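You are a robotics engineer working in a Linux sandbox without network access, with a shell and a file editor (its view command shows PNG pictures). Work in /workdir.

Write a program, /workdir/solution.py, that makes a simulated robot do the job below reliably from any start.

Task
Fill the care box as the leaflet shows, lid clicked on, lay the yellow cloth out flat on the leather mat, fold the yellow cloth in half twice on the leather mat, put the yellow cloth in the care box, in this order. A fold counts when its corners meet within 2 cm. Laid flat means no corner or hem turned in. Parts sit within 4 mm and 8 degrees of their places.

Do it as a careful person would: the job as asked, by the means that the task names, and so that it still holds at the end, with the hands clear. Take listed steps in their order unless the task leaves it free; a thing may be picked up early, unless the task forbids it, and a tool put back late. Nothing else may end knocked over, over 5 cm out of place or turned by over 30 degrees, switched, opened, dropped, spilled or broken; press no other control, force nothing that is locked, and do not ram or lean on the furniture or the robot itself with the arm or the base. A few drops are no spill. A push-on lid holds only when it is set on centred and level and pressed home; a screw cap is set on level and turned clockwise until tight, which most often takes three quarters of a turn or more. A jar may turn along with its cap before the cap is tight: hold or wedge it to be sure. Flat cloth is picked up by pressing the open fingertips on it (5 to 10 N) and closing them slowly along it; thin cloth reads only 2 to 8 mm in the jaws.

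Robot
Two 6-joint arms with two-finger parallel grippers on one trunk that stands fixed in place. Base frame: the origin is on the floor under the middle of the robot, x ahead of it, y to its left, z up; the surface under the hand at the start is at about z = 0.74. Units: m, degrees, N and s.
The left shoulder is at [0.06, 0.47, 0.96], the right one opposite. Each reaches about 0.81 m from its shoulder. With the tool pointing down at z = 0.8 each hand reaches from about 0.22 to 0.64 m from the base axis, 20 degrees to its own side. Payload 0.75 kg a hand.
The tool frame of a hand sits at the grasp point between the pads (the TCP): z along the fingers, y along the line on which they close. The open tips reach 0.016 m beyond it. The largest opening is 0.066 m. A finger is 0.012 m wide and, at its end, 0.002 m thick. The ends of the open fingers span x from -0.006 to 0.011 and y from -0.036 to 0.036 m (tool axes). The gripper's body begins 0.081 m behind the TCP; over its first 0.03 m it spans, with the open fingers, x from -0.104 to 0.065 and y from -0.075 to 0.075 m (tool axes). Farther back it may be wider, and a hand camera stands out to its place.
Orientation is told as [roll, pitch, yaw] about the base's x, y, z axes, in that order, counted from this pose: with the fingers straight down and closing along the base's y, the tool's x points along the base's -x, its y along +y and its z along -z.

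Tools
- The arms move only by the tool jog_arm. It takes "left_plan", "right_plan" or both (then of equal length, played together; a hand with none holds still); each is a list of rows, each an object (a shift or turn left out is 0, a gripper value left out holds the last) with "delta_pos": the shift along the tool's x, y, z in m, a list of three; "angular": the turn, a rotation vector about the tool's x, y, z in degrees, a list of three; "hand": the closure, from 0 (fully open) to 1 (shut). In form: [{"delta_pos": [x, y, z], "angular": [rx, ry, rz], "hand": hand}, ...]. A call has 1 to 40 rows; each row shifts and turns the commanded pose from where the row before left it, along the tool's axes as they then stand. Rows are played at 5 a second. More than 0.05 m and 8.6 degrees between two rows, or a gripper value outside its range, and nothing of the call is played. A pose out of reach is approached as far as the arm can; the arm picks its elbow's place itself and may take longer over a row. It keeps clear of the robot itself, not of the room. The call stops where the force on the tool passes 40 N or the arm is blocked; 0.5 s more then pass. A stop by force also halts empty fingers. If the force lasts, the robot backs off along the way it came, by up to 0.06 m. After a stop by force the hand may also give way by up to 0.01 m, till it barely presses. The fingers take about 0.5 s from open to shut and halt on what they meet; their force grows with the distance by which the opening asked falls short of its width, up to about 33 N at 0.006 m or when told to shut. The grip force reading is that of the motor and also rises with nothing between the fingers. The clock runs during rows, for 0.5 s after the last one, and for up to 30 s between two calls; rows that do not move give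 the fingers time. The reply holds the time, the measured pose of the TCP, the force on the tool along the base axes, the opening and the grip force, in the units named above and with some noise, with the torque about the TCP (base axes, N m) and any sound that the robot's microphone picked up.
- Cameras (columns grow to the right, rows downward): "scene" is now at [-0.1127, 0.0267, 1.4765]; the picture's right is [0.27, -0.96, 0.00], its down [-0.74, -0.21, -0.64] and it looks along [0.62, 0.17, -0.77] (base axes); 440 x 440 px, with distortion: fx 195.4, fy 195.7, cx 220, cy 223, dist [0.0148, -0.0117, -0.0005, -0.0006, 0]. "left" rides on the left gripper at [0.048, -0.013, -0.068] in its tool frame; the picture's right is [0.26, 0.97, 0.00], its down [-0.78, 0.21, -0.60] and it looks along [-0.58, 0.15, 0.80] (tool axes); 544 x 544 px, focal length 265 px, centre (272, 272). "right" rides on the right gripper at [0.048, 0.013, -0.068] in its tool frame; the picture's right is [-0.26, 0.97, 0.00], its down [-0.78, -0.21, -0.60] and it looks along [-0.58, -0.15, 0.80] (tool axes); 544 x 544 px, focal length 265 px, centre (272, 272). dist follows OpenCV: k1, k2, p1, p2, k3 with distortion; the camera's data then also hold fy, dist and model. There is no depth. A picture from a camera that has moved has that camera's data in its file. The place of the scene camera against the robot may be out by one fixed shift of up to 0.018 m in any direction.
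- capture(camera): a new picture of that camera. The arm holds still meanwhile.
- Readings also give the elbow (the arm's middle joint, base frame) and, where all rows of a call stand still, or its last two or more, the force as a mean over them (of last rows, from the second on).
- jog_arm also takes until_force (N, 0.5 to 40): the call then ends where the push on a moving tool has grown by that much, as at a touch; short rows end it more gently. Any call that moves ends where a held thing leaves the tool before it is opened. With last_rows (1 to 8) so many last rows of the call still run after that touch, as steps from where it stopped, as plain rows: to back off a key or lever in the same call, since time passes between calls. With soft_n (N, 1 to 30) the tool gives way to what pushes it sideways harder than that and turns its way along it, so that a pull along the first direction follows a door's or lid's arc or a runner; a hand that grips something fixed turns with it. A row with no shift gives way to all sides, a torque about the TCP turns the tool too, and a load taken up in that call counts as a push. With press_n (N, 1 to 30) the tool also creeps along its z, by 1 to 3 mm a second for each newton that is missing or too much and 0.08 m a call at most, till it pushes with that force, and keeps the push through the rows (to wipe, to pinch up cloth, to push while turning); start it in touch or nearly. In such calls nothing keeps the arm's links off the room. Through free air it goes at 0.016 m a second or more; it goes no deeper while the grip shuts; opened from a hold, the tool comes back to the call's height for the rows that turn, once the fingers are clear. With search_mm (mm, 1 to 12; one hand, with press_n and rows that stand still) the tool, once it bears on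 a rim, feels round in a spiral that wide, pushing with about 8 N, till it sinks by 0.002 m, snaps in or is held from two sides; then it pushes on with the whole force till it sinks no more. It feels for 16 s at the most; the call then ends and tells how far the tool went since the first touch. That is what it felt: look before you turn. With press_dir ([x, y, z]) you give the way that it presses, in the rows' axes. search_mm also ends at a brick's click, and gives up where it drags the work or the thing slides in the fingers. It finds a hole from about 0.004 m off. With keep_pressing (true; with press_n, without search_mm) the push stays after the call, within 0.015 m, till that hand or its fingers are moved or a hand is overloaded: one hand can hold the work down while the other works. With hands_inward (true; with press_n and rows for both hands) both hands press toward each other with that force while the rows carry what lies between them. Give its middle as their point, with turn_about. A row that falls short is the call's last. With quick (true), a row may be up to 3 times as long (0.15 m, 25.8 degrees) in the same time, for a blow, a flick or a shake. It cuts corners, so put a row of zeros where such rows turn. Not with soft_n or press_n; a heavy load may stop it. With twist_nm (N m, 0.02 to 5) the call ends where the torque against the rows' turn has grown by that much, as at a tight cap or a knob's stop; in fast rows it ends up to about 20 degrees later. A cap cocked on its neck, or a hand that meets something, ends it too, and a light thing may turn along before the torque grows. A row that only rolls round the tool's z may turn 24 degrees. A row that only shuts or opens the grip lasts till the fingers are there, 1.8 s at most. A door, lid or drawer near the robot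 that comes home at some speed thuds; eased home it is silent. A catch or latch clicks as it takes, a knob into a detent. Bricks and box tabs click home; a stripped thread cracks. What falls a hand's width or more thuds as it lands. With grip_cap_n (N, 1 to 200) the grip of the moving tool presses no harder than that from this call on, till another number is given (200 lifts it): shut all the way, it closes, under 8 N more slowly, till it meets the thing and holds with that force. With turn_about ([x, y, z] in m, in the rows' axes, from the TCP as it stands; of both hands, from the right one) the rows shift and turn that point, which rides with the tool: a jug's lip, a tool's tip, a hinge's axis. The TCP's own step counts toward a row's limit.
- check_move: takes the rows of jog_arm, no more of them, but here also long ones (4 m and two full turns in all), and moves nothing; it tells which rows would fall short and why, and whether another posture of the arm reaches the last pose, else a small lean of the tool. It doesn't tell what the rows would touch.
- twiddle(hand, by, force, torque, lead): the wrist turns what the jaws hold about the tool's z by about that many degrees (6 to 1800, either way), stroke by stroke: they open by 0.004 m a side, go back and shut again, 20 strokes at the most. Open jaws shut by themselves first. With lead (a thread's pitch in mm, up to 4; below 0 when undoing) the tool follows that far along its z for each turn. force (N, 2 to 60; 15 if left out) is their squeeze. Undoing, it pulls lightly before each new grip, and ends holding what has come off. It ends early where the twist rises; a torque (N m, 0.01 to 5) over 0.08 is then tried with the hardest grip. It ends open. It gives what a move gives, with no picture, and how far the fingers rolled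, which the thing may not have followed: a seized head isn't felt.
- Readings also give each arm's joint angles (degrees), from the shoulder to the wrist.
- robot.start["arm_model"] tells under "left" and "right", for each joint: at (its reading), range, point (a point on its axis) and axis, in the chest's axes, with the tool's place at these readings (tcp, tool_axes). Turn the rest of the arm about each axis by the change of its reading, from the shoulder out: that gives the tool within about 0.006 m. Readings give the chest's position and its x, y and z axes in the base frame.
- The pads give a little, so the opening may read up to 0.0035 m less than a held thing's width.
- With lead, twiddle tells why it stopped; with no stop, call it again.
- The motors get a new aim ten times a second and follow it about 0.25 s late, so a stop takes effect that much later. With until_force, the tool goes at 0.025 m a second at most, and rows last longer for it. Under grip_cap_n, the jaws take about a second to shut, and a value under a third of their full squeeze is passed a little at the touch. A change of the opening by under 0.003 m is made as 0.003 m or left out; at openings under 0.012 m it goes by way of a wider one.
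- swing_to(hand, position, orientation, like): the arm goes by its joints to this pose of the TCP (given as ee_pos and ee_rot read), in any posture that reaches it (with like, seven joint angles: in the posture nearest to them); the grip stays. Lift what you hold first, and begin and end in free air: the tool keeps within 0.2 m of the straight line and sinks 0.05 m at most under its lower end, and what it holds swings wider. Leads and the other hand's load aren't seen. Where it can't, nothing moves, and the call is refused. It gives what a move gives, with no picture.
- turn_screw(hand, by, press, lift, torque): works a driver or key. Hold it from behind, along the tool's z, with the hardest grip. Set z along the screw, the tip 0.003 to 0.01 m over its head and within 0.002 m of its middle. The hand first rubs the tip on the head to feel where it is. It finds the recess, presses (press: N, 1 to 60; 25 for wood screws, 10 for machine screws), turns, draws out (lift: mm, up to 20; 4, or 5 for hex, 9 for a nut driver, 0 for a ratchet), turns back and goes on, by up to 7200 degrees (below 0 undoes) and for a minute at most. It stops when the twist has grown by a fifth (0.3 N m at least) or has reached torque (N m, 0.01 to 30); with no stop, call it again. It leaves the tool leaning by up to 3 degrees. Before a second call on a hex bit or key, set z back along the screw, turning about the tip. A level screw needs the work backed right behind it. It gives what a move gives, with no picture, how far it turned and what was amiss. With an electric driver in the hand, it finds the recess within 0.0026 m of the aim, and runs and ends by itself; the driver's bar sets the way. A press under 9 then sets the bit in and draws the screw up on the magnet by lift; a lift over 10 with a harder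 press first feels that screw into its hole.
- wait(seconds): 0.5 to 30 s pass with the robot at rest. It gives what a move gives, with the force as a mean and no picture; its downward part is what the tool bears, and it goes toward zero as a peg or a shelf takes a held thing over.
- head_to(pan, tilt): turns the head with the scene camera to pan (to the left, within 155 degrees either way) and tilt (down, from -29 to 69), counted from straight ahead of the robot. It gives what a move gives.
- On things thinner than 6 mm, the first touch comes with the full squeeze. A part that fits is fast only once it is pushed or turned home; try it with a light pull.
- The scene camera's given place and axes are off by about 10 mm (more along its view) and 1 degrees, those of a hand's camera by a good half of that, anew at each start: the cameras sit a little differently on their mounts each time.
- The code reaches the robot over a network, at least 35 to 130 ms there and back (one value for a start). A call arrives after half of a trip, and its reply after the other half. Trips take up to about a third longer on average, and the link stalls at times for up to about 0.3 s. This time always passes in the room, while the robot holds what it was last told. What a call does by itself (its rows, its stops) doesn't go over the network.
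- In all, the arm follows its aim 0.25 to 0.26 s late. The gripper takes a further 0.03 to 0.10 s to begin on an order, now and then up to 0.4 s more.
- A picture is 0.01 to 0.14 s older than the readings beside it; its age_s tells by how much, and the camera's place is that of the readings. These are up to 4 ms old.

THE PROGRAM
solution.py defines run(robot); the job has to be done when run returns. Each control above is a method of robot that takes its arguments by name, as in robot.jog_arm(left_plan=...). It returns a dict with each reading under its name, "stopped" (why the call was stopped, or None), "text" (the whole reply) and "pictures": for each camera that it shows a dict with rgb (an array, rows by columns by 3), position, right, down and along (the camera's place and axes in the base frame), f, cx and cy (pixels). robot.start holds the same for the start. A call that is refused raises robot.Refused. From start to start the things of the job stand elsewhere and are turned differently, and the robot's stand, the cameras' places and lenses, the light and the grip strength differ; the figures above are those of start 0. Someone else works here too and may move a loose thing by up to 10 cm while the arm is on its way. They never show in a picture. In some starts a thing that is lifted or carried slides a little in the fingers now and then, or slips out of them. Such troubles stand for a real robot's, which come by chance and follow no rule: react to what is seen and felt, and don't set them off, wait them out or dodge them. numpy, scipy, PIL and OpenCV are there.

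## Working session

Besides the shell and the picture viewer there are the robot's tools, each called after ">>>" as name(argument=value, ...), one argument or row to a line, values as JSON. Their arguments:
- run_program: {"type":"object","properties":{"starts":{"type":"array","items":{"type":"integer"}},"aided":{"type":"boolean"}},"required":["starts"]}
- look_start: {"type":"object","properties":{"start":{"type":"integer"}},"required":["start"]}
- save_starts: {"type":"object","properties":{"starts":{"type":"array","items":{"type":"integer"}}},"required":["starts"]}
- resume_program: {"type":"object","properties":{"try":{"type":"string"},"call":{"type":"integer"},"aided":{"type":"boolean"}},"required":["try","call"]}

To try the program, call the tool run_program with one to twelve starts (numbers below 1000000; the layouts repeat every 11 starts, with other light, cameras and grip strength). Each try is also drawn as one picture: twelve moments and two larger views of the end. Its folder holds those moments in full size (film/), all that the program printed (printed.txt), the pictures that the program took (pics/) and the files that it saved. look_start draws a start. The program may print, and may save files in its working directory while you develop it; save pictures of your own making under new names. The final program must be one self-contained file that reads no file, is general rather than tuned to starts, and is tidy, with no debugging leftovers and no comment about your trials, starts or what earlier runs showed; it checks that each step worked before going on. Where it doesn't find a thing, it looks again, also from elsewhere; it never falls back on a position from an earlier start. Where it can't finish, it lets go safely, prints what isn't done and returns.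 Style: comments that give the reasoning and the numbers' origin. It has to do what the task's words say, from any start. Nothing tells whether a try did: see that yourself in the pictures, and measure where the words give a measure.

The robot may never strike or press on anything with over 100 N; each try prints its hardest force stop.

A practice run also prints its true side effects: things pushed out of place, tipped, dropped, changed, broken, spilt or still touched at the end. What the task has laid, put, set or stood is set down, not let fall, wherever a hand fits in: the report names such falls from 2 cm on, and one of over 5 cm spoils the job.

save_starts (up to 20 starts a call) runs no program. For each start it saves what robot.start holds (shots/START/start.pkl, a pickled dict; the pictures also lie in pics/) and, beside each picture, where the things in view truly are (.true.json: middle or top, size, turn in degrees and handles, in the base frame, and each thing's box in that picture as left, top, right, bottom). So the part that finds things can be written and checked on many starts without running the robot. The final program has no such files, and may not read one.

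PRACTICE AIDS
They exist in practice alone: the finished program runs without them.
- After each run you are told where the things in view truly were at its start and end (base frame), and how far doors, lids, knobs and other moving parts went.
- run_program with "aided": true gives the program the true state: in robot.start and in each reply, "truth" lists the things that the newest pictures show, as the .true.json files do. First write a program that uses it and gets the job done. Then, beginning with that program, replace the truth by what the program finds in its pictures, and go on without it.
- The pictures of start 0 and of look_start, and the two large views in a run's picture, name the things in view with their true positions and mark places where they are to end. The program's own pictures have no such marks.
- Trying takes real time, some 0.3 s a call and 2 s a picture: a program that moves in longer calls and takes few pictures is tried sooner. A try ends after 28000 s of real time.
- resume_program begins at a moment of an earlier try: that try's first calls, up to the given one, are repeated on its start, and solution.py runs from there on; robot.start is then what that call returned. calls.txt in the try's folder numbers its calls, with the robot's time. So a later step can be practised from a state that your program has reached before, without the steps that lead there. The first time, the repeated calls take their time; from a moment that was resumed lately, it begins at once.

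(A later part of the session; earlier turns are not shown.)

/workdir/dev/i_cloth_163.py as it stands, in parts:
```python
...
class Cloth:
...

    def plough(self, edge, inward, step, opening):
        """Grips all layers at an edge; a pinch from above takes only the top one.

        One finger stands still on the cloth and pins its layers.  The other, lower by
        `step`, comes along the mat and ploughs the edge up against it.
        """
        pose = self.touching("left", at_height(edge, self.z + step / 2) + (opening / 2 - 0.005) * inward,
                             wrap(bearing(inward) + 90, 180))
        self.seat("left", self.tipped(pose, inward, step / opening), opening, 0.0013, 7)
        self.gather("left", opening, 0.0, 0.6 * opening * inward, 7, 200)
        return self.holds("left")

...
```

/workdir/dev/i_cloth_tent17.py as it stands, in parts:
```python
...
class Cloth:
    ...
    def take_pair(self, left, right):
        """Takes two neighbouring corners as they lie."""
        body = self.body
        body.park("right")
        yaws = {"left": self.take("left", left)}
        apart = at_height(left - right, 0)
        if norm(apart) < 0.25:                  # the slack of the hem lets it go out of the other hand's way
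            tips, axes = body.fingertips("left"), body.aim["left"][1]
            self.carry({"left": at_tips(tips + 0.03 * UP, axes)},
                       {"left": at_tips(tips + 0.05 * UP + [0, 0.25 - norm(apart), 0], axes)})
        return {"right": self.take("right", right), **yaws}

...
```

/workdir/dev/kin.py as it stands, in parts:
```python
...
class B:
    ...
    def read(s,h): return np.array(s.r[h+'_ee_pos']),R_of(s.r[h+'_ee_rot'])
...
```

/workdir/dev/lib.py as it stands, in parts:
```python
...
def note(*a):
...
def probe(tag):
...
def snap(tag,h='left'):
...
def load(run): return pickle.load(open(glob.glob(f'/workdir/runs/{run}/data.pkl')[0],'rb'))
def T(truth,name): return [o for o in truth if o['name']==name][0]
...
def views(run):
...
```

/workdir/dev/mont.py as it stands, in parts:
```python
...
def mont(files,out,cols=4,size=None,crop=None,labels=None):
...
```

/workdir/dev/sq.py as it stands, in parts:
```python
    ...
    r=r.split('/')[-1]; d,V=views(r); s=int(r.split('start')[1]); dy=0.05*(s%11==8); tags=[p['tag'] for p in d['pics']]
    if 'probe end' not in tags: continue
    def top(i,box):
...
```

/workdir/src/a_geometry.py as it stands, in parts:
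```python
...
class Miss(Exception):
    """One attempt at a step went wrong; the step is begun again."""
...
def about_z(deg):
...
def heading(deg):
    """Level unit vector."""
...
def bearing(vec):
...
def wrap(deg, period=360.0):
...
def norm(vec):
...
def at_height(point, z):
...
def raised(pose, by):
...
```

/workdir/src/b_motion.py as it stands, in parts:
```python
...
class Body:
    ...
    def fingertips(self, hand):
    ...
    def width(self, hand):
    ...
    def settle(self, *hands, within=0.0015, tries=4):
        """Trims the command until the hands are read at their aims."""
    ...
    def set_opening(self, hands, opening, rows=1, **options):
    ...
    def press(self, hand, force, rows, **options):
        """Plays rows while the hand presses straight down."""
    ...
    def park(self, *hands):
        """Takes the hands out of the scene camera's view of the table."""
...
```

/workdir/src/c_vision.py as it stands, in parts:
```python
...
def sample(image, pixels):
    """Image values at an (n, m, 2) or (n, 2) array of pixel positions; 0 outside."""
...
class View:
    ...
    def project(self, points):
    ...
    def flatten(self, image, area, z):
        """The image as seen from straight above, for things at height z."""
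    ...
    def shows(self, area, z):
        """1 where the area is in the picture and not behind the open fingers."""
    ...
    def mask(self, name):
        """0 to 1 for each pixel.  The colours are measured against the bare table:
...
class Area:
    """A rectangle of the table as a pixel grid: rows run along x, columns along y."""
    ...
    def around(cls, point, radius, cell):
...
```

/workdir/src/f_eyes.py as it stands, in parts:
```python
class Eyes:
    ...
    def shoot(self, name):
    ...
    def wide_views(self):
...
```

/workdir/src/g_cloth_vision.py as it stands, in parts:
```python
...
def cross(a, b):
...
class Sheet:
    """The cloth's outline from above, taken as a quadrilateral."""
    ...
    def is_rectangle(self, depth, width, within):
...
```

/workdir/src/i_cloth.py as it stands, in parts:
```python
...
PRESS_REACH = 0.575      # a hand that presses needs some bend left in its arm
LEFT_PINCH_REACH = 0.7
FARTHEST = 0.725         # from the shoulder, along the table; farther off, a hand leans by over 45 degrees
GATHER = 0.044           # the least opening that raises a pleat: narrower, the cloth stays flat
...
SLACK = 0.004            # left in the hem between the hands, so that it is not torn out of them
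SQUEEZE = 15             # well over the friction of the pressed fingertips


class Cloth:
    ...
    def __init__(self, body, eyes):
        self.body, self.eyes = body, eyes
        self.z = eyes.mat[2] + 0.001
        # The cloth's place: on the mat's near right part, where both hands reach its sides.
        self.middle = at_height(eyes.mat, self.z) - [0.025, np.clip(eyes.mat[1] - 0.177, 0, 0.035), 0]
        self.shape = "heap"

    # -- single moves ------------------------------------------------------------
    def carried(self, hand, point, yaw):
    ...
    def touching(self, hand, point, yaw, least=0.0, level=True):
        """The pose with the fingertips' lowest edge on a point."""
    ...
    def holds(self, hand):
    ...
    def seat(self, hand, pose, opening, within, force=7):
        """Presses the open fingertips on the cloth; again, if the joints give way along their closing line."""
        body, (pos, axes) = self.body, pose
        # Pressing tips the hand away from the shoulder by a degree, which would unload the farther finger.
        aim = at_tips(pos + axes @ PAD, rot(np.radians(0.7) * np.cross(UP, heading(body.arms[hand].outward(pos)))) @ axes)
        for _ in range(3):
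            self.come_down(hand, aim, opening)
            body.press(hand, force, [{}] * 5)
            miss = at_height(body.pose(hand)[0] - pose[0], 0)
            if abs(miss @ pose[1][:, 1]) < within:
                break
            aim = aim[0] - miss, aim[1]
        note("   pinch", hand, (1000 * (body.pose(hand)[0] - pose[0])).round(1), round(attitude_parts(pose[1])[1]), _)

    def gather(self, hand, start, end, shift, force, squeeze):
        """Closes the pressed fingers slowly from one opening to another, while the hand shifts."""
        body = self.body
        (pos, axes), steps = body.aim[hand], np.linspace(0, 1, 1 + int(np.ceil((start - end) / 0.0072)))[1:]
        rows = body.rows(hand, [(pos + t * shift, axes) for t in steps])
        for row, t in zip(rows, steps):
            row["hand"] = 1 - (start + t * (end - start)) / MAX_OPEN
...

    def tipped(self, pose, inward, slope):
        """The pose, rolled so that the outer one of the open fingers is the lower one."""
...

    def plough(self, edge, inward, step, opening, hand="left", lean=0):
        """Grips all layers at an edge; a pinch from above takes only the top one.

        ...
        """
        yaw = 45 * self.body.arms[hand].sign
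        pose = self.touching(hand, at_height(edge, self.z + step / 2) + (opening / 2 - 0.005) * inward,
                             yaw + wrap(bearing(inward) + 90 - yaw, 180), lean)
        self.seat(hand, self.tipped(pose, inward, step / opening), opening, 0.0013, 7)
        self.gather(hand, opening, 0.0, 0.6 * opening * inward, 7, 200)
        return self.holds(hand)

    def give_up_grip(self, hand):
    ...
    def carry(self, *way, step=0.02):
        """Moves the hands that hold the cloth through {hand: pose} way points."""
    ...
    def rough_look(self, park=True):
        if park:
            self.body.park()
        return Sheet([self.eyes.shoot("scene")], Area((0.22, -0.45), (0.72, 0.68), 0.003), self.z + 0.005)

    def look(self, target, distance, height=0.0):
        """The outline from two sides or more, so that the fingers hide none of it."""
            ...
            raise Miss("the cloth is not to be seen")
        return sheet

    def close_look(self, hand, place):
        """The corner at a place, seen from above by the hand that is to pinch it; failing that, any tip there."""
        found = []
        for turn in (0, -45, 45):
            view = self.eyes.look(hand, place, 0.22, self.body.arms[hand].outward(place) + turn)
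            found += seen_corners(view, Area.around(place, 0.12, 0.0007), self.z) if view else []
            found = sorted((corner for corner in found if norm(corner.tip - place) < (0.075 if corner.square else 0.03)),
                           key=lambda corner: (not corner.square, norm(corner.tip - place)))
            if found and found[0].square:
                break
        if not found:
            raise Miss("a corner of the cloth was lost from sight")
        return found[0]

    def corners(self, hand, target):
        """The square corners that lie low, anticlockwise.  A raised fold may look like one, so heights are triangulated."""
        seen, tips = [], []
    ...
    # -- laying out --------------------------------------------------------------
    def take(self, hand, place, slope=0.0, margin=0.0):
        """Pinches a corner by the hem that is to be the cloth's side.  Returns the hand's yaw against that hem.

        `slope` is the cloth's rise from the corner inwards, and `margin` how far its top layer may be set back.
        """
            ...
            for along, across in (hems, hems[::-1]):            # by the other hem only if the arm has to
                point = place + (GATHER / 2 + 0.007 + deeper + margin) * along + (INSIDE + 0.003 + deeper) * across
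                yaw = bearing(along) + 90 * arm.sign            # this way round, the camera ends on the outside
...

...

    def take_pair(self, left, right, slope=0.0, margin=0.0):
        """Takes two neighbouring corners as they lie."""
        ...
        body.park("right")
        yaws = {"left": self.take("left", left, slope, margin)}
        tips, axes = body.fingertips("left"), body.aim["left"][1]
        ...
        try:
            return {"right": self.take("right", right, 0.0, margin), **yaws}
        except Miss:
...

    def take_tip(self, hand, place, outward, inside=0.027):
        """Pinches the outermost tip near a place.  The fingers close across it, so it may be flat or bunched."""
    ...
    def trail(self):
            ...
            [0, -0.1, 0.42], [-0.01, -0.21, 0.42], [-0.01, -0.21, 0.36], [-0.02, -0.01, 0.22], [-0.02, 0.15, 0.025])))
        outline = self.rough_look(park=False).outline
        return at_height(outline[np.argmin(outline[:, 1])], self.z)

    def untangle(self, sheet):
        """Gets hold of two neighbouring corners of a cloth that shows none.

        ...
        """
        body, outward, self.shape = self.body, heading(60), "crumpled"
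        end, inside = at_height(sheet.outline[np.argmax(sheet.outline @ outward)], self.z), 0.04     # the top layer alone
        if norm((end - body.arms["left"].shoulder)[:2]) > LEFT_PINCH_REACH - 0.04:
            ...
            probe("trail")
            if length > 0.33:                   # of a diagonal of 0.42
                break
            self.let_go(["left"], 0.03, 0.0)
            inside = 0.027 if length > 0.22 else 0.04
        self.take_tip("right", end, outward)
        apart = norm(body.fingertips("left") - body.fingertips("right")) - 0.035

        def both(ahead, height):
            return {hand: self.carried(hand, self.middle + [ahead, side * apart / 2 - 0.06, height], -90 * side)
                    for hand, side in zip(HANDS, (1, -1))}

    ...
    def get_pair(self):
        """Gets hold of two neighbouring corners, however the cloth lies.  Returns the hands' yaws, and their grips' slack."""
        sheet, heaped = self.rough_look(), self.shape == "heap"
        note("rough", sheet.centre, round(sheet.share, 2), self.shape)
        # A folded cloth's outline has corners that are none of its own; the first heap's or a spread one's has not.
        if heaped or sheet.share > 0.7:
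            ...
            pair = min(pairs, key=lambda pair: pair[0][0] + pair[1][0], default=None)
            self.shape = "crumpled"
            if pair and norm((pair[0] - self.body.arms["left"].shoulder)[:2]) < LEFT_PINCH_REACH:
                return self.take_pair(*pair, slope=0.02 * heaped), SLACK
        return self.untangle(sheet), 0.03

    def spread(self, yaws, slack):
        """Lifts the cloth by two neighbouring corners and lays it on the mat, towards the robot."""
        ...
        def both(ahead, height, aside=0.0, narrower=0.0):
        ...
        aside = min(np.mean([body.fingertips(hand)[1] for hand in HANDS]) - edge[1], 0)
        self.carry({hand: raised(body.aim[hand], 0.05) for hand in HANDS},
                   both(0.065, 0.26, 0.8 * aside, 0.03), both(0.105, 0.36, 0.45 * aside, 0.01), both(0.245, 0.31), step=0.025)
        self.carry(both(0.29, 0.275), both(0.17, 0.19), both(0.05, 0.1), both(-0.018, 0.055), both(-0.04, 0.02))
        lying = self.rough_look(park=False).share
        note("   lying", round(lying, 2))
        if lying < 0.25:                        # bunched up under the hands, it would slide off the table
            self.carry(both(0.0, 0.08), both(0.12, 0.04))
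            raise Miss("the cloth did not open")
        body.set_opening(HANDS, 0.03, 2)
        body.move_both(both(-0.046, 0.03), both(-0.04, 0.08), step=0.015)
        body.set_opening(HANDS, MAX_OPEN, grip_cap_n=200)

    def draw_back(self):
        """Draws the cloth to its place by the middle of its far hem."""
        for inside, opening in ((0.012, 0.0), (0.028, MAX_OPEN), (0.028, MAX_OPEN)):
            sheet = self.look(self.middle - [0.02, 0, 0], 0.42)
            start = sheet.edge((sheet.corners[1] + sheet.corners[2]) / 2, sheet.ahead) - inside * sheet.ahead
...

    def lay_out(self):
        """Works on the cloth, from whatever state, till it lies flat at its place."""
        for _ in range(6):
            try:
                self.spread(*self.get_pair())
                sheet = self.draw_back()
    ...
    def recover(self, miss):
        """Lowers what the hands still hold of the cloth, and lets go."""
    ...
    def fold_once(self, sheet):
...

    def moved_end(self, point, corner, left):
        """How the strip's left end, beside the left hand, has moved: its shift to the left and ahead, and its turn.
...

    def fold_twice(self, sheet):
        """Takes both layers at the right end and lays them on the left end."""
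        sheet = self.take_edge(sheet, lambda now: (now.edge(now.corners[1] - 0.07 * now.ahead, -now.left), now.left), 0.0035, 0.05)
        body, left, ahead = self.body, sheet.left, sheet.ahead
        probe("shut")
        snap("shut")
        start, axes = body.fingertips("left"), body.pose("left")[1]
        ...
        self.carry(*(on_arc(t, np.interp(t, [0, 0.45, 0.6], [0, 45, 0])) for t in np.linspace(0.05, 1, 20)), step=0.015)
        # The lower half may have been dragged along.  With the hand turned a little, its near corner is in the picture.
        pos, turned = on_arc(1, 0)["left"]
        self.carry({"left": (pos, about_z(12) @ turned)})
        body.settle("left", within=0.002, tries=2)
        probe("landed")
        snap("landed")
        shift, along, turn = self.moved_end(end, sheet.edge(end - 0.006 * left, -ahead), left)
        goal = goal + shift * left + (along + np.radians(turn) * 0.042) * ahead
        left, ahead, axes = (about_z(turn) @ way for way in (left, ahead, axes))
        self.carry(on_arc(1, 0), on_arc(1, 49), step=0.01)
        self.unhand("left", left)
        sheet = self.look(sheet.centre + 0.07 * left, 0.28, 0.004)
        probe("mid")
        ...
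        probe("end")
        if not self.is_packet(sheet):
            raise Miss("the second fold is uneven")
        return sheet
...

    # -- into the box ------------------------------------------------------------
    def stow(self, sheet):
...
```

View /workdir/dev/m.png

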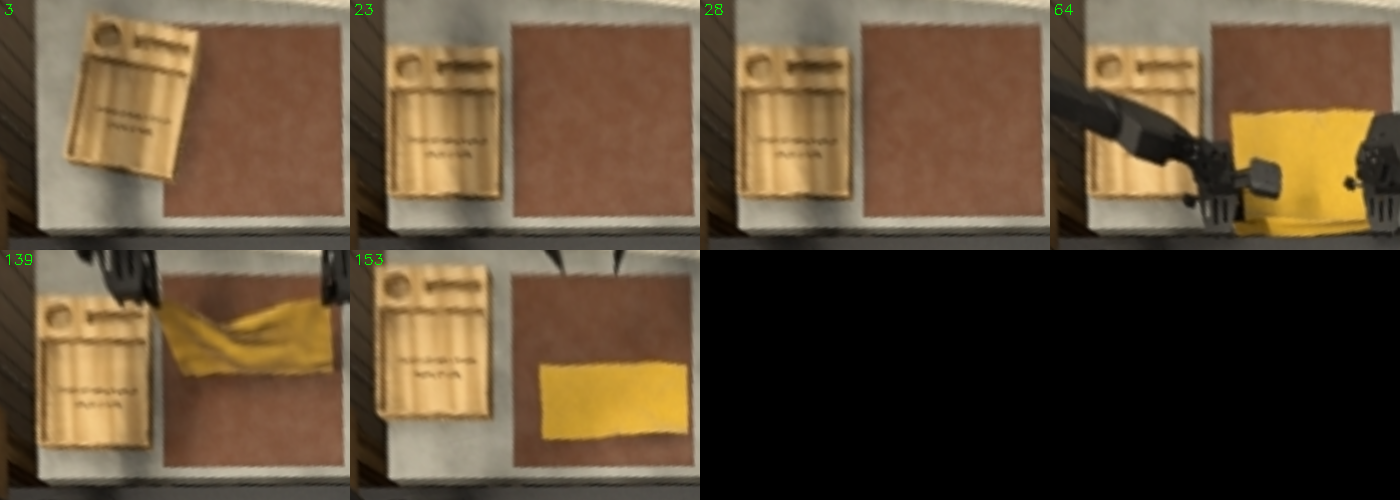

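```bash
cd /workdir; python3 - <<'E'
import sys; sys.path.insert(0,'/workdir/dev')
from lib import *
for n in ('165_start24','164_start1','164_start22'):
    d=load(n)
    for p in d['pics']:
        c=[o for o in p['truth'] or [] if o['name']=='yellow cloth']
        if c and (n=='165_start24' and p['n']>40 or 'spread' in p['tag'] and p['n']>100 or 'apex' in p['tag']): print(n,p['n'],p['tag'],(np.array(c[0]['own_corners'])*1000).round().astype(int).tolist())
E
grep -h 'take right' runs/165_*/notes.txt runs/164_*/notes.txt runs/163_*/notes.txt| cut -d' ' -f5- | head -50 | tr '\n' ';'; sed -n 1,164p src/b_motion.py | grep -n 'def \|time' ; sed -n 239,330p src/b_motion.py
```

```text
165_start24 42 take close_look look [[358, -22, 741], [364, -124, 741], [490, -229, 741], [319, -151, 741]]
165_start24 54 take close_look look [[355, -24, 741], [341, -77, 743], [466, -184, 741], [365, -96, 785]]
165_start24 64 _out spread rough_look [[386, 291, 747], [412, 204, 743], [239, 46, 767], [222, 309, 752]]
165_start24 71 draw_back look look [[99, 329, 1], [225, 140, 6], [288, 257, 1], [284, 384, 1]]
165_start24 74 draw_back look look [[99, 329, 1], [225, 140, 6], [288, 257, 1], [284, 384, 1]]
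165_start24 79 ut get_pair rough_look [[99, 329, 1], [225, 140, 6], [288, 257, 1], [284, 384, 1]]
165_start24 83 ut get_pair rough_look [[99, 329, 1], [225, 140, 6], [288, 257, 1], [284, 384, 1]]
165_start24 87 ut get_pair rough_look [[99, 329, 1], [225, 140, 6], [288, 257, 1], [284, 384, 1]]
165_start24 91 ut get_pair rough_look [[99, 329, 1], [225, 140, 6], [288, 257, 1], [284, 384, 1]]
165_start24 95 ut get_pair rough_look [[99, 329, 1], [225, 140, 6], [288, 257, 1], [284, 384, 1]]
164_start1 347 probe apex [[302, -77, 760], [462, 104, 742], [331, 318, 752], [476, 86, 745]]
164_start1 350 _out spread rough_look [[225, 36, 775], [388, 55, 761], [452, 275, 743], [241, 307, 781]]
164_start22 129 probe apex [[325, 323, 743], [460, 114, 756], [293, -65, 757], [460, 123, 746]]
164_start22 132 _out spread rough_look [[466, 354, 746], [230, 317, 768], [224, 39, 773], [490, 63, 744]]
take right [489.0, -229.0] True [130, -149];take right [472.0, -233.0] True [115, -168];take right [483.0, -226.0] True [126, -147];take right [473.0, -187.0] True [111, -161];take right [472.0, -220.0] True [128, -145];take right [488.0, -232.0] True [128, -147];take right [481.0, -222.0] True [129, -143];take right [485.0, -238.0] True [122, -152];take right [475.0, -232.0] True [125, -148];take right [477.0, -231.0] True [126, -147];take right [484.0, -228.0] True [127, -147];take right [479.0, -231.0] True [125, -149];take right [479.0, -229.0] True [126, -149];take right [489.0, -226.0] True [128, -145];take right [483.0, -226.0] True [125, -155];take right [484.0, -232.0] True [128, -144];take right [488.0, -233.0] True [128, -147];take right [478.0, -236.0] True [127, -150];take right [494.0, -232.0] True [128, -146];take right [480.0, -237.0] True [124, -151];take right [457.0, -197.0] True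 [106, -168];take right [480.0, -234.0] True [121, -156];take right [484.0, -232.0] True [124, -148];take right [484.0, -228.0] True [127, -146];take right [479.0, -225.0] True [127, -145];take right [481.0, -223.0] True [124, -149];take right [471.0, -238.0] True [112, -162];take right [473.0, -226.0] True [112, -161];take right [494.0, 44.0] True [83, 172];take right [491.0, -227.0] True [129, -144];take right [478.0, -233.0] True [119, -154];take right [487.0, -233.0] True [123, -149];take right [478.0, -239.0] True [124, -154];20:    def __init__(self, side, start):
26:    def forward(self, q):
33:    def stretch(self, pos, axes):
37:    def inverse(self, pos, axes):
51:    def shifted(self, pos, axes, by):
57:    def true_pose(self, pos, axes):
61:    def read_pose(self, pos, axes):
64:    def outward(self, pos):
68:    def reaches(self, pos, axes):
74:    def leaning(self, tip, yaw, level=False, least=0.0, reach=REACH):
99:    def __init__(self, robot):
107:    def reading(self, hand):
111:    def pose(self, hand):
114:    def fingertips(self, hand):
118:    def width(self, hand):
121:    def resync(self, hand):
128:    def line(self, hand, start, goal, step, turn=7.0, count=None):
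140:    def rows(self, hand, poses):
    def set_opening(self, hands, opening, rows=1, **options):
        plans = {}
        for hand in hands:
            widths = np.linspace(self.width(hand), opening, rows + 1)[1:]
            plans[hand] = [{"hand": float(np.clip(1 - w / MAX_OPEN, 0, 1))} for w in widths]
        return self.play(plans, **options)

    def shut(self, hand, force):
        """Closes the fingers and returns the width of what they meet."""
        self.play({hand: [{"hand": 1.0}]}, grip_cap_n=force)
        self.play({hand: [{}]})
        return self.width(hand)

    def press(self, hand, force, rows, **options):
        """Plays rows while the hand presses straight down."""
        down = self.reading(hand)[1].T @ -UP
        return self.play({hand: rows}, press_n=force, press_dir=down.tolist(), **options)

    def lower(self, hand, pose, above=0.004, within=0.001):
        """Comes down to a pose, squaring up the hand a little above it."""
        stopped = self.move(hand, raised(pose, above), step=0.02)
        self.settle(hand, within=within)
        return stopped or self.move(hand, pose, step=0.006)

    def back_off(self, *hands):
        """Lets go without flinging anything, and rises clear."""
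        for hand in hands:
            self.set_opening([hand], min(self.width(hand) + 0.014, MAX_OPEN))
        apart = at_height(self.aim["left"][0] - self.aim["right"][0], 0)
        if norm(apart) < 0.25:                  # side by side, they would block each other's way up
            self.move_both({hand: (self.aim[hand][0] - 0.06 * self.arms[hand].sign * unit(apart) + 0.02 * UP, self.aim[hand][1])
                            for hand in HANDS})
        for hand in hands:
            if self.aim[hand][0][2] < CLEAR_Z - 0.01:
                self.move(hand, (at_height(self.aim[hand][0], CLEAR_Z), self.aim[hand][1]), step=0.02)
        self.set_opening(hands, MAX_OPEN, grip_cap_n=200)

    def travel(self, hand, pos, axes, **options):
        """Goes to a pose by way of a height that clears everything on the table."""
        (now, now_axes), way = self.aim[hand], []
        if norm((pos - now)[:2]) > 0.03 or norm(rot_vec(now_axes.T @ axes)) > 0.3:
            if now[2] < CLEAR_Z - 0.01:
                way.append((at_height(now, CLEAR_Z), now_axes))
            if pos[2] < CLEAR_Z - 0.01:
                way.append((at_height(pos, CLEAR_Z), axes))
        return self.move(hand, *way, (pos, axes), **options)

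    def park(self, *hands):
        """Takes the hands out of the scene camera's view of the table."""
        for attempt in range(3):
            plans = {}
            for hand in hands or HANDS:
                (now, axes), goal = self.aim[hand], (PARKED[hand], attitude(0))
                if norm(now - goal[0]) > 0.03:
                    above = at_height(now, max(now[2], CLEAR_Z + 0.04)), axes
                    if attempt:                 # it is stuck at the edge of its room: first back to the middle of it
                        out = self.arms[hand].outward(now)
                        inside = np.clip(norm((now - self.arms[hand].shoulder)[:2]), 0.35, 0.5) * heading(out)
                        inside = at_height(self.arms[hand].shoulder + inside, above[0][2])
                        above = np.maximum(inside, [0.3, -1, 0]), attitude(out)
                    plans[hand] = self.rows(hand, self.line(hand, self.aim[hand], above, 0.04)
                                            + self.line(hand, above, goal, 0.045))
            if not plans or not self.play(plans):
                return
```

```bash
cd /workdir; cp src/i_cloth.py dev/i_cloth_165.py; python3 - <<'E'
import re
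s=open('/workdir/src/i_cloth.py').read()
def sub(a,b):
    global s
    assert s.count(a)==1,(s.count(a),a)
    s=s.replace(a,b)
sub('''LEFT_PINCH_REACH = 0.7
''','''LEFT_PINCH_REACH = 0.7   # from the shoulder, along the table: a corner farther off is left to the right hand
''')
sub('''SQUEEZE = 15             # well over the friction of the pressed fingertips
''','''SQUEEZE = 15             # well over the friction of the pressed fingertips
PATIENCE = 480           # seconds of work on the cloth after which it is not laid out afresh
''')
sub('''        self.shape = "heap"

''','''        self.untouched, self.give_up_at = True, body.state["time"] + PATIENCE

''')
sub('''        """Closes the pressed fingers slowly from one opening to another, while the hand shifts."""''','''        """Moves the pressed fingers slowly from one opening to another, while the hand shifts."""''')
sub('np.ceil((start - end) / 0.0072)','np.ceil(abs(start - end) / 0.0072)')
sub('def plough(self, edge, inward, step, opening, hand="left", lean=0):','def plough(self, edge, inward, step, opening):')
sub('''        yaw = 45 * self.body.arms[hand].sign
        pose = self.touching(hand, at_height(edge, self.z + step / 2) + (opening / 2 - 0.005) * inward,
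                             yaw + wrap(bearing(inward) + 90 - yaw, 180), lean)
        self.seat(hand, self.tipped(pose, inward, step / opening), opening, 0.0013, 7)
        self.gather(hand, opening, 0.0, 0.6 * opening * inward, 7, 200)
        return self.holds(hand)
''','''        yaw = 45 * self.body.arms["left"].sign
        pose = self.touching("left", at_height(edge, self.z + step / 2) + (opening / 2 - 0.005) * inward,
                             yaw + wrap(bearing(inward) + 90 - yaw, 180))
        self.seat("left", self.tipped(pose, inward, step / opening), opening, 0.0013, 7)
        self.gather("left", opening, 0.0, 0.6 * opening * inward, 7, 200)
        return self.holds("left")

    def unplough(self, inward, opening):
        """Opens the pressed fingers about the inner one, so that the outer one draws the edge out flat again."""
        self.body.set_opening(["left"], 0.012, grip_cap_n=200)
        self.body.press("left", 5, [{}] * 2)
        self.gather("left", 0.012, opening, (0.012 - opening) / 2 * inward, 5, 200)
''')
sub('''        if park:
            self.body.park()
        return Sheet([self.eyes.shoot("scene")], Area((0.22, -0.45), (0.72, 0.68), 0.003), self.z + 0.005)
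''','''        """The outline in the scene picture; with free hands, their cameras search too if need be."""
        table = Area((0.22, -0.45), (0.72, 0.68), 0.003)
        if park:
            self.body.park()
        try:
            return Sheet([self.eyes.shoot("scene")], table, self.z + 0.005)
        except Miss:
            return Sheet(self.eyes.wide_views() if park else [], table, self.z + 0.005)
''')
sub('def take(self, hand, place, slope=0.0, margin=0.0):','def take(self, hand, place, slope=0.0):')
sub("`slope` is the cloth's rise from the corner inwards, and `margin` how far its top layer may be set back.","`slope` is the cloth's rise from the corner inwards.")
sub('deeper + margin)','deeper)')
sub('def take_pair(self, left, right, slope=0.0, margin=0.0):','def take_pair(self, left, right, slope):')
sub('left, slope, margin)}','left, slope)}')
s=s.replace('right, 0.0, margin), **yaws','right), **yaws')
sub('''body, outward, self.shape = self.body, heading(60), "crumpled"''','''body, outward = self.body, heading(60)''')
sub('''0.04     # the top layer alone''','''0.04''')
sub('''        for _ in range(3):
            self.take_tip("left", end, outward, inside)''','''        for enough in (0.33, 0.28, 0.28, 0.28):         # trailed, the diagonal of 0.42 shows 0.29 to 0.36
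            self.take_tip("left", end, outward, inside)''')
sub('''            if length > 0.33:                   # of a diagonal of 0.42
                break
''','''            if length > enough:
                break
''')
sub('''            inside = 0.027 if length > 0.22 else 0.04
        self.take_tip("right", end, outward)
        apart = norm(body.fingertips("left") - body.fingertips("right")) - 0.035
''','''            inside = 0.027 if length > 0.22 else 0.04
        else:
            raise Miss("the cloth stays tangled")
        self.take_tip("right", end, outward)
        apart = max(norm(body.fingertips("left") - body.fingertips("right")) - 0.01, 0.3)
''')
sub('''        outline = self.rough_look(park=False).outline
        self.take_tip("left", at_height(outline[np.argmax(outline[:, 0])], self.z), heading(0), 0.035)
''','''        outline = self.rough_look(park=False).outline   # well inside the two corners, the pinch takes the upper one alone
        self.take_tip("left", at_height(outline[np.argmax(outline[:, 0])], self.z), heading(0), 0.045)
''')
sub('''        sheet, heaped = self.rough_look(), self.shape == "heap"
        note("rough", sheet.centre, round(sheet.share, 2), self.shape)
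''','''        sheet, heaped, self.untouched = self.rough_look(), self.untouched, False
        note("rough", sheet.centre, round(sheet.share, 2), heaped)
''')
sub('''            self.shape = "crumpled"
''','')
sub('''self.take_pair(*pair, slope=0.02 * heaped), SLACK
        return self.untangle(sheet), 0.03''','''self.take_pair(*pair, slope=0.02 * heaped), SLACK
        return self.untangle(sheet), 0.035''')
a=s.index('        self.carry({hand: raised(body.aim[hand], 0.05) for hand in HANDS},\n                   both(0.065'); b=s.index('        body.set_opening(HANDS, 0.03, 2)')
s=s[:a]+'''        self.carry({hand: raised(body.aim[hand], 0.05) for hand in HANDS},
                   both(0.065, 0.26, 0.8 * aside, 0.03), both(0.105, 0.36, 0.45 * aside, 0.01), step=0.025)
        for shakes in range(3):
            if shakes:
                self.carry(both(0.0, 0.1), both(0.065, 0.26, 0, 0.01), both(0.105, 0.36, 0, 0.01), step=0.025)
                self.carry(*[both(0.13, 0.325, 0, 0.01), both(0.105, 0.36, 0, 0.01)] * 4, step=0.045)
            self.carry(both(0.245, 0.31), step=0.025)
            self.carry(both(0.29, 0.275), both(0.17, 0.19), both(0.05, 0.1), both(-0.018, 0.055), both(-0.04, 0.02))
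            lying = self.rough_look(park=False).share
            note("   lying", round(lying, 2))
            if lying > 0.38:                    # the hands hide a third to a half of an open cloth
                break
        else:                                   # bunched up under the hands, it would slide off the table
            self.carry(both(0.0, 0.08), both(0.12, 0.04))
            raise Miss("the cloth did not open")
'''+s[b:]
sub('''        for _ in range(6):
            try:
                self.spread(''','''        for _ in range(8):
            if self.is_late():
                break
            try:
                self.spread(''')
sub('''    def lay_out(self):''','''    def is_late(self):
        return self.body.state["time"] > self.give_up_at

    def lay_out(self):''')
a=s.index('    def moved_end('); b=s.index('    def fold_twice(')
s=s[:a]+'''    def near_corner(self, sheet):
        """The strip's near left corner, which the scene camera sees past the left hand."""
        outline = Sheet([self.eyes.shoot("scene")], Area.around(sheet.corners[3], 0.06, 0.001), self.z).outline
        outward = outline @ (sheet.left - sheet.ahead)
        return outline[outward > outward.max() - 0.004].mean(0)

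    def moved_edge(self, point, left):
        """How far the strip's left edge, beside the left hand, has shifted to the left at a point, and its turn."""
        view, across, found = self.eyes.shoot("left"), np.arange(-0.02, 0.03, 0.0005), []
        for along in np.arange(-0.05, 0.025, 0.005):
            line = view.project(point + along * np.cross(left, UP) + np.outer(across, left))
            cloth, mat = (sample(view.mask(name), line) > 0.5 for name in ("cloth", "reddish"))
            found += [(along, across[edge]) for edge in np.flatnonzero(cloth[:-10] & ~cloth[1:-9] & mat[10:])[:1]]
        if len(found) < 8:
            return 0.0, 0.0
        slope, shift = np.polyfit(*np.transpose(found), 1)
        return shift, np.degrees(slope)

    def take_edge(self, sheet, where, step, opening, thickest=np.inf):
        """Ploughs up the edge that `where` picks on a sheet, as (point, inward).  Returns the sheet as it lay.

        A grip thicker than `thickest` holds a rolled-up edge, and is made once more with the inner finger lighter.
        """
        steps_left = [step, step - 0.001, step + 0.0015]
        while steps_left:
            edge, inward = where(sheet)
            if self.plough(edge, inward, steps_left.pop(0), opening):
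                if self.body.width("left") < thickest:
                    return sheet
                self.unplough(inward, opening)
                steps_left, thickest = [step + 0.001, step, step - 0.001], np.inf
            self.give_up_grip("left")
            sheet = self.look(sheet.centre, 0.34, sheet.centre[2] - self.z)
            probe("back")
        raise Miss("the folded cloth was not gripped")

'''+s[b:]
sub('''        sheet = self.take_edge(sheet, lambda now: (now.edge(now.corners[1] - 0.07 * now.ahead, -now.left), now.left), 0.0035, 0.05)
        body, left, ahead = self.body, sheet.left, sheet.ahead
''','''        sheet = self.take_edge(sheet, lambda now: (now.edge(now.corners[1] - 0.07 * now.ahead, -now.left), now.left),
                               0.0035, 0.05, thickest=0.0067)
        body, left, ahead, corner = self.body, sheet.left, sheet.ahead, self.near_corner(sheet)
''')
a=s.index('        # The lower half may have been dragged along.'); b=s.index('        left, ahead, axes = (about_z(turn)')
s=s[:a]+'''        body.settle("left", within=0.002, tries=2)
        probe("landed")
        snap("landed")
        # The lower half may have been dragged along.  The upper one, lying on it, makes its corner seem 0.003 nearer.
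        shift, turn = self.moved_edge(end, left)
        along = np.clip((self.near_corner(sheet) - corner) @ ahead + 0.003, -0.02, 0.02)
        note("   EDGE", round(1000 * shift, 1), round(turn, 1), round(1000 * along, 1))
        goal = goal + shift * left + (along + np.radians(turn) * 0.042) * ahead
'''+s[b:]
a=s.index('        if not self.is_packet(sheet):\n            raise Miss("the second'); b=s.index('    # -- into the box')
s=s[:a]+'''        return sheet

    def is_packet(self, sheet):
        """An even packet covers 0.23 to 0.245 of the cloth's area; halves that lie 0.02 askew cover 0.25 and more."""
        return sheet.is_rectangle(0.145, 0.145, 0.02) and 0.225 < sheet.share < 0.2485

    def fold(self):
        """Lays the cloth out and folds it; while there is time, an uneven fold is opened and made afresh."""
        while True:
            try:
                sheet = self.fold_twice(self.fold_once(self.lay_out()))
                if self.is_packet(sheet) or self.is_late():
                    return sheet
                print("the second fold is uneven; trying again")
            except Miss as miss:
                self.recover(miss)

'''+s[b:]
open('/workdir/src/i_cloth.py','w').write(s)
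E
cat > dev/q8.py <<'E'
import sys; sys.path.insert(0,'/workdir/dev')
from lib import *
from multiprocessing import Pool
def one(r):
    n=r.split('/')[-1]; out=[]
    try: d,V=views(n)
    except Exception: return out
    tags=[p['tag'] for p in d['pics']]
    for i,t in enumerate(tags):
        if t=='probe h_smooth' or t=='probe end' and n[:3] not in('164','165'):
            c=T(d['pics'][i]['truth'],'yellow cloth'); C=np.array(c['own_corners'])[:,:2]; gap=np.linalg.norm(C[:,None]-C,axis=2).max()
            js=[j for j in range(i-1,i-4,-1) if d['pics'][j]['cam']=='left' and 'look' in tags[j]][:2]; vs=[V(j) for j in js]
            A=Area.around(np.array(c['centre']),0.12,0.001); s=Sheet(vs,A,0.747)
            out.append((n,gap,s.share,[(v.flatten(v.rgb,A,0.747),v.flatten(v.mask('cloth'),A,0.747),v.shows(A,0.747)) for v in vs]))
    return out
R=[r for k in range(157,166) for r in sorted(glob.glob(f'/workdir/runs/{k}_*'))]
res=sum(Pool(8).map(one,R),[]); pickle.dump(res,open('/workdir/dev/packets.pkl','wb')); print(len(res))
res=sorted([r for r in res if r[2]<0.252],key=lambda r:r[1])
mont([np.clip(r[3][0][0],0,255).astype(np.uint8)[::-1,::-1,::-1].copy() for r in res],'/workdir/dev/m.png',cols=8,size=(220,220),labels=['%s %d %.3f'%(r[0].replace('start',''),1000*r[1],r[2]) for r in res])
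E
time python3 dev/q8.py; grep -n "def wide_views" -A14 src/f_eyes.py
```

```text
56
104:    def wide_views(self):
105-        views = []
106-        for hand, target, yaws in (("right", [0.55, -0.12], (0, 70)), ("left", [0.55, 0.12], (-20,)),
107-                                   ("left", [0.45, 0.45], (0,))):
108-            views += [self.look(hand, at_height(target, TABLE_Z), 0.33, yaw) for yaw in yaws]
109-            self.body.park()
110-        return [view for view in views if view]
111-
112-    def candidates(self, part, views, count=3):
113-        """The likeliest places of a part, on the table or on the box, best first."""
114-        area, found = Area((0.26, -0.42), (0.74, 0.68), 0.0015), []
115-        for z in (self.mat[2] + part.height, self.box[2] + part.height):
116-            weights = [cv2.erode(view.shows(area, z), np.ones((31, 31))) for view in views]
117-            score = sum(w * part.match(view, area, z) for w, view in zip(weights, views)) / (sum(weights) + 0.3)
118-            for cell in np.argwhere((score == ndimage.maximum_filter(score, 41)) & (score > 0.1)):
real	0m7.148s
user	0m6.528s
sys	0m4.945s
```

View /workdir/dev/m.png

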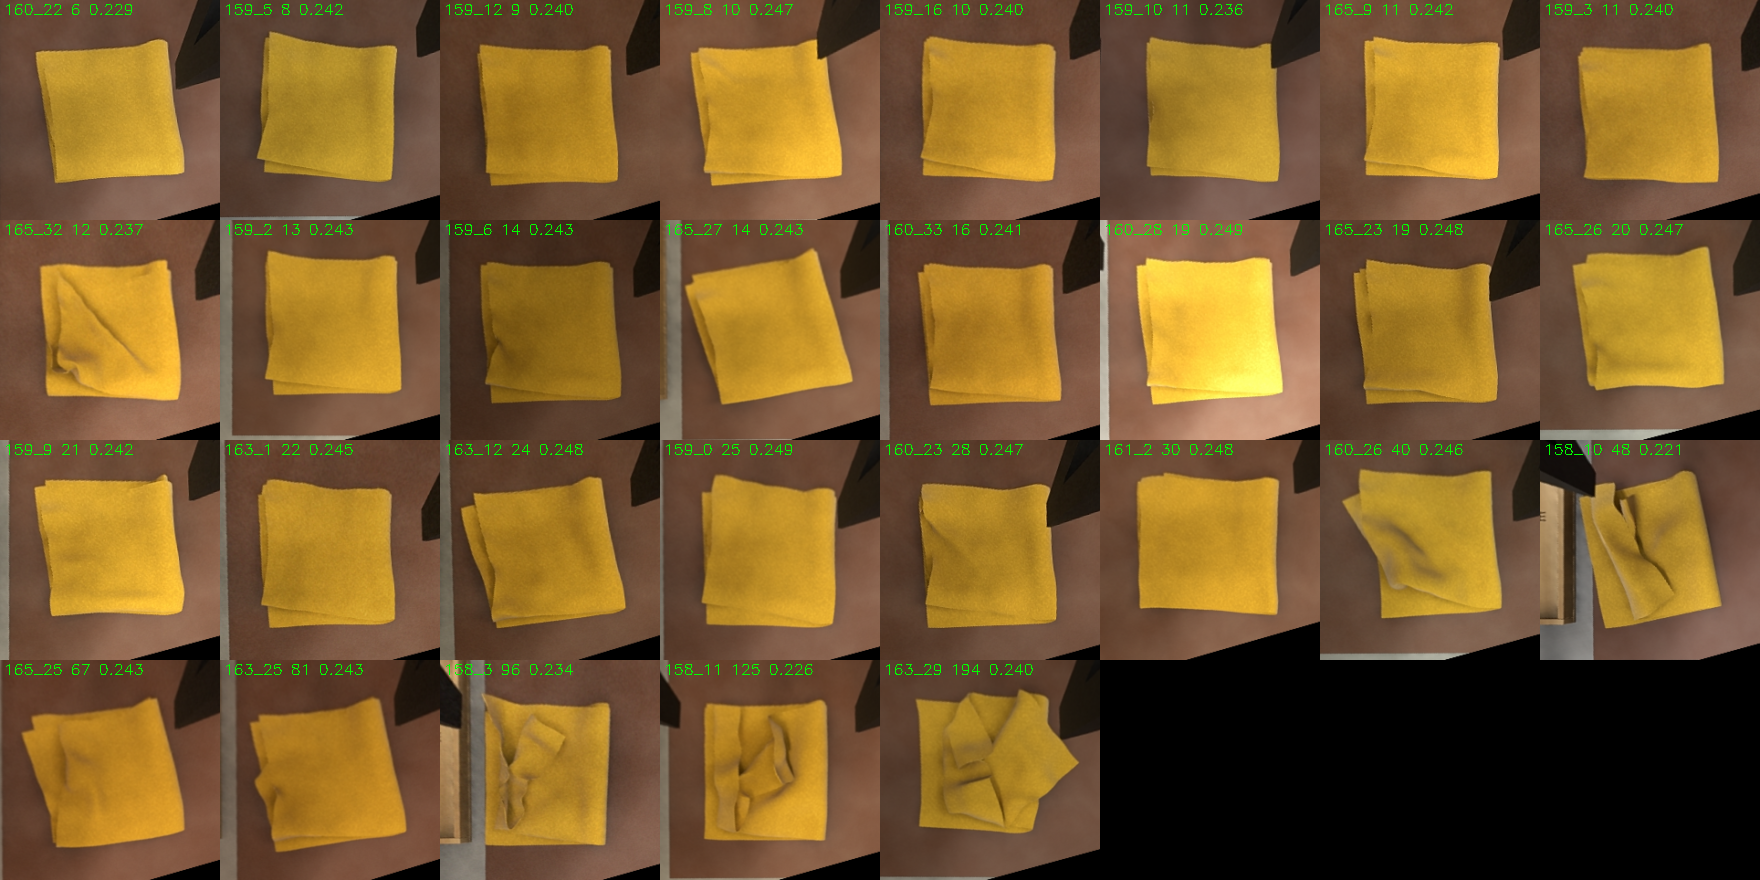

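```bash
cd /workdir; cat > dev/q9.py <<'E'
import pickle,cv2,numpy as np
res=sorted([r for r in pickle.load(open('/workdir/dev/packets.pkl','rb')) if r[2]<0.252],key=lambda r:r[1])
for n,g,s,vs in res:
    o=[]
    for (a,b,e) in ((1.5,8,18),(2,8,22),(1.5,5,18),(2.5,10,15)):
        rgb,m,sh=vs[0]; L=np.log(rgb[...,1].astype(np.float32)+5); m=np.float32(m>0.5)
        G=lambda x,s:cv2.GaussianBlur(x*m,(0,0),s)/(cv2.GaussianBlur(m,(0,0),s)+1e-6)
        inside=cv2.distanceTransform(np.uint8(cv2.morphologyEx(m,cv2.MORPH_CLOSE,np.ones((9,9)))),cv2.DIST_L2,3)>e
        D=(G(L,b)-G(L,a))[inside]; o+=['%.3f/%.3f'%(D.max(),np.percentile(D,99))]
    print(n.replace('start',''),int(1000*g),'%.3f'%s,*o)
E
python3 dev/q9.py; grep -n "def flatten" -B2 -A14 src/c_vision.py; grep -n "def shows" -A10 src/c_vision.py
```

```text
160_22 6 0.229 0.034/0.026 0.027/0.023 0.025/0.018 0.031/0.026
159_5 8 0.242 0.062/0.046 0.054/0.043 0.040/0.027 0.059/0.050
159_12 9 0.240 0.048/0.036 0.039/0.032 0.031/0.022 0.049/0.038
159_8 10 0.247 0.048/0.036 0.042/0.034 0.038/0.022 0.049/0.038
159_16 10 0.240 0.046/0.035 0.040/0.031 0.042/0.023 0.043/0.032
159_10 11 0.236 0.043/0.029 0.037/0.026 0.029/0.019 0.044/0.031
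165_9 11 0.242 0.046/0.031 0.042/0.028 0.034/0.022 0.043/0.029
159_3 11 0.240 0.049/0.031 0.041/0.030 0.036/0.021 0.040/0.031
165_32 12 0.237 0.257/0.167 0.223/0.139 0.185/0.124 0.261/0.137
159_2 13 0.243 0.045/0.033 0.041/0.031 0.029/0.020 0.046/0.033
159_6 14 0.243 0.109/0.052 0.081/0.042 0.080/0.031 0.169/0.058
165_27 14 0.243 0.048/0.033 0.038/0.030 0.027/0.020 0.056/0.037
160_33 16 0.241 0.065/0.049 0.059/0.047 0.037/0.027 0.069/0.055
160_28 19 0.249 0.056/0.031 0.048/0.030 0.035/0.020 0.053/0.034
165_23 19 0.248 0.067/0.053 0.060/0.050 0.040/0.029 0.136/0.064
165_26 20 0.247 0.091/0.058 0.066/0.050 0.057/0.034 0.117/0.061
159_9 21 0.242 0.065/0.054 0.060/0.047 0.043/0.033 0.066/0.052
163_1 22 0.245 0.101/0.034 0.040/0.030 0.085/0.024 0.066/0.038
163_12 24 0.248 0.159/0.055 0.063/0.051 0.117/0.031 0.195/0.080
159_0 25 0.249 0.054/0.031 0.040/0.028 0.047/0.020 0.044/0.031
160_23 28 0.247 0.102/0.062 0.069/0.052 0.086/0.041 0.100/0.060
161_2 30 0.248 0.046/0.031 0.041/0.030 0.029/0.019 0.047/0.033
160_26 40 0.246 0.202/0.147 0.179/0.140 0.136/0.099 0.188/0.142
158_10 48 0.221 0.889/0.406 0.662/0.340 0.766/0.306 0.677/0.345
165_25 67 0.243 0.157/0.121 0.141/0.116 0.106/0.075 0.149/0.119
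163_25 81 0.243 0.145/0.042 0.098/0.037 0.097/0.025 0.146/0.051
158_3 96 0.234 0.487/0.251 0.425/0.226 0.378/0.172 0.412/0.224
158_11 125 0.226 0.669/0.334 0.565/0.303 0.544/0.247 0.513/0.276
163_29 194 0.240 0.416/0.269 0.327/0.238 0.331/0.202 0.292/0.213
84-        return ((pixels >= margin) & (pixels < np.array([width, height]) - margin)).all(-1)
85-
86:    def flatten(self, image, area, z):
87-        """The image as seen from straight above, for things at height z."""
88-        return sample(image, self.project(area.points(z)))
89-
90-    def shows(self, area, z):
91-        """1 where the area is in the picture and not behind the open fingers."""
92-        hidden = self.camera.fingers
93-        return self.flatten(np.ones(self.rgb.shape[:2], np.float32) if hidden is None else 1 - hidden, area, z)
94-
95-    def edge_field(self, area=None, z=None):
96-        """Cosine and sine of twice the edges' direction, in the picture or on a level plane.
97-
98-        Faint edges count as much as strong ones, down to the grain of about 0.01 a pixel.
99-        """
100-        logs = np.log(cv2.GaussianBlur(self.rgb, (0, 0), 0.8) + 10)
90:    def shows(self, area, z):
91-        """1 where the area is in the picture and not behind the open fingers."""
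92-        hidden = self.camera.fingers
93-        return self.flatten(np.ones(self.rgb.shape[:2], np.float32) if hidden is None else 1 - hidden, area, z)
94-
95-    def edge_field(self, area=None, z=None):
96-        """Cosine and sine of twice the edges' direction, in the picture or on a level plane.
97-
98-        Faint edges count as much as strong ones, down to the grain of about 0.01 a pixel.
99-        """
100-        logs = np.log(cv2.GaussianBlur(self.rgb, (0, 0), 0.8) + 10)
```

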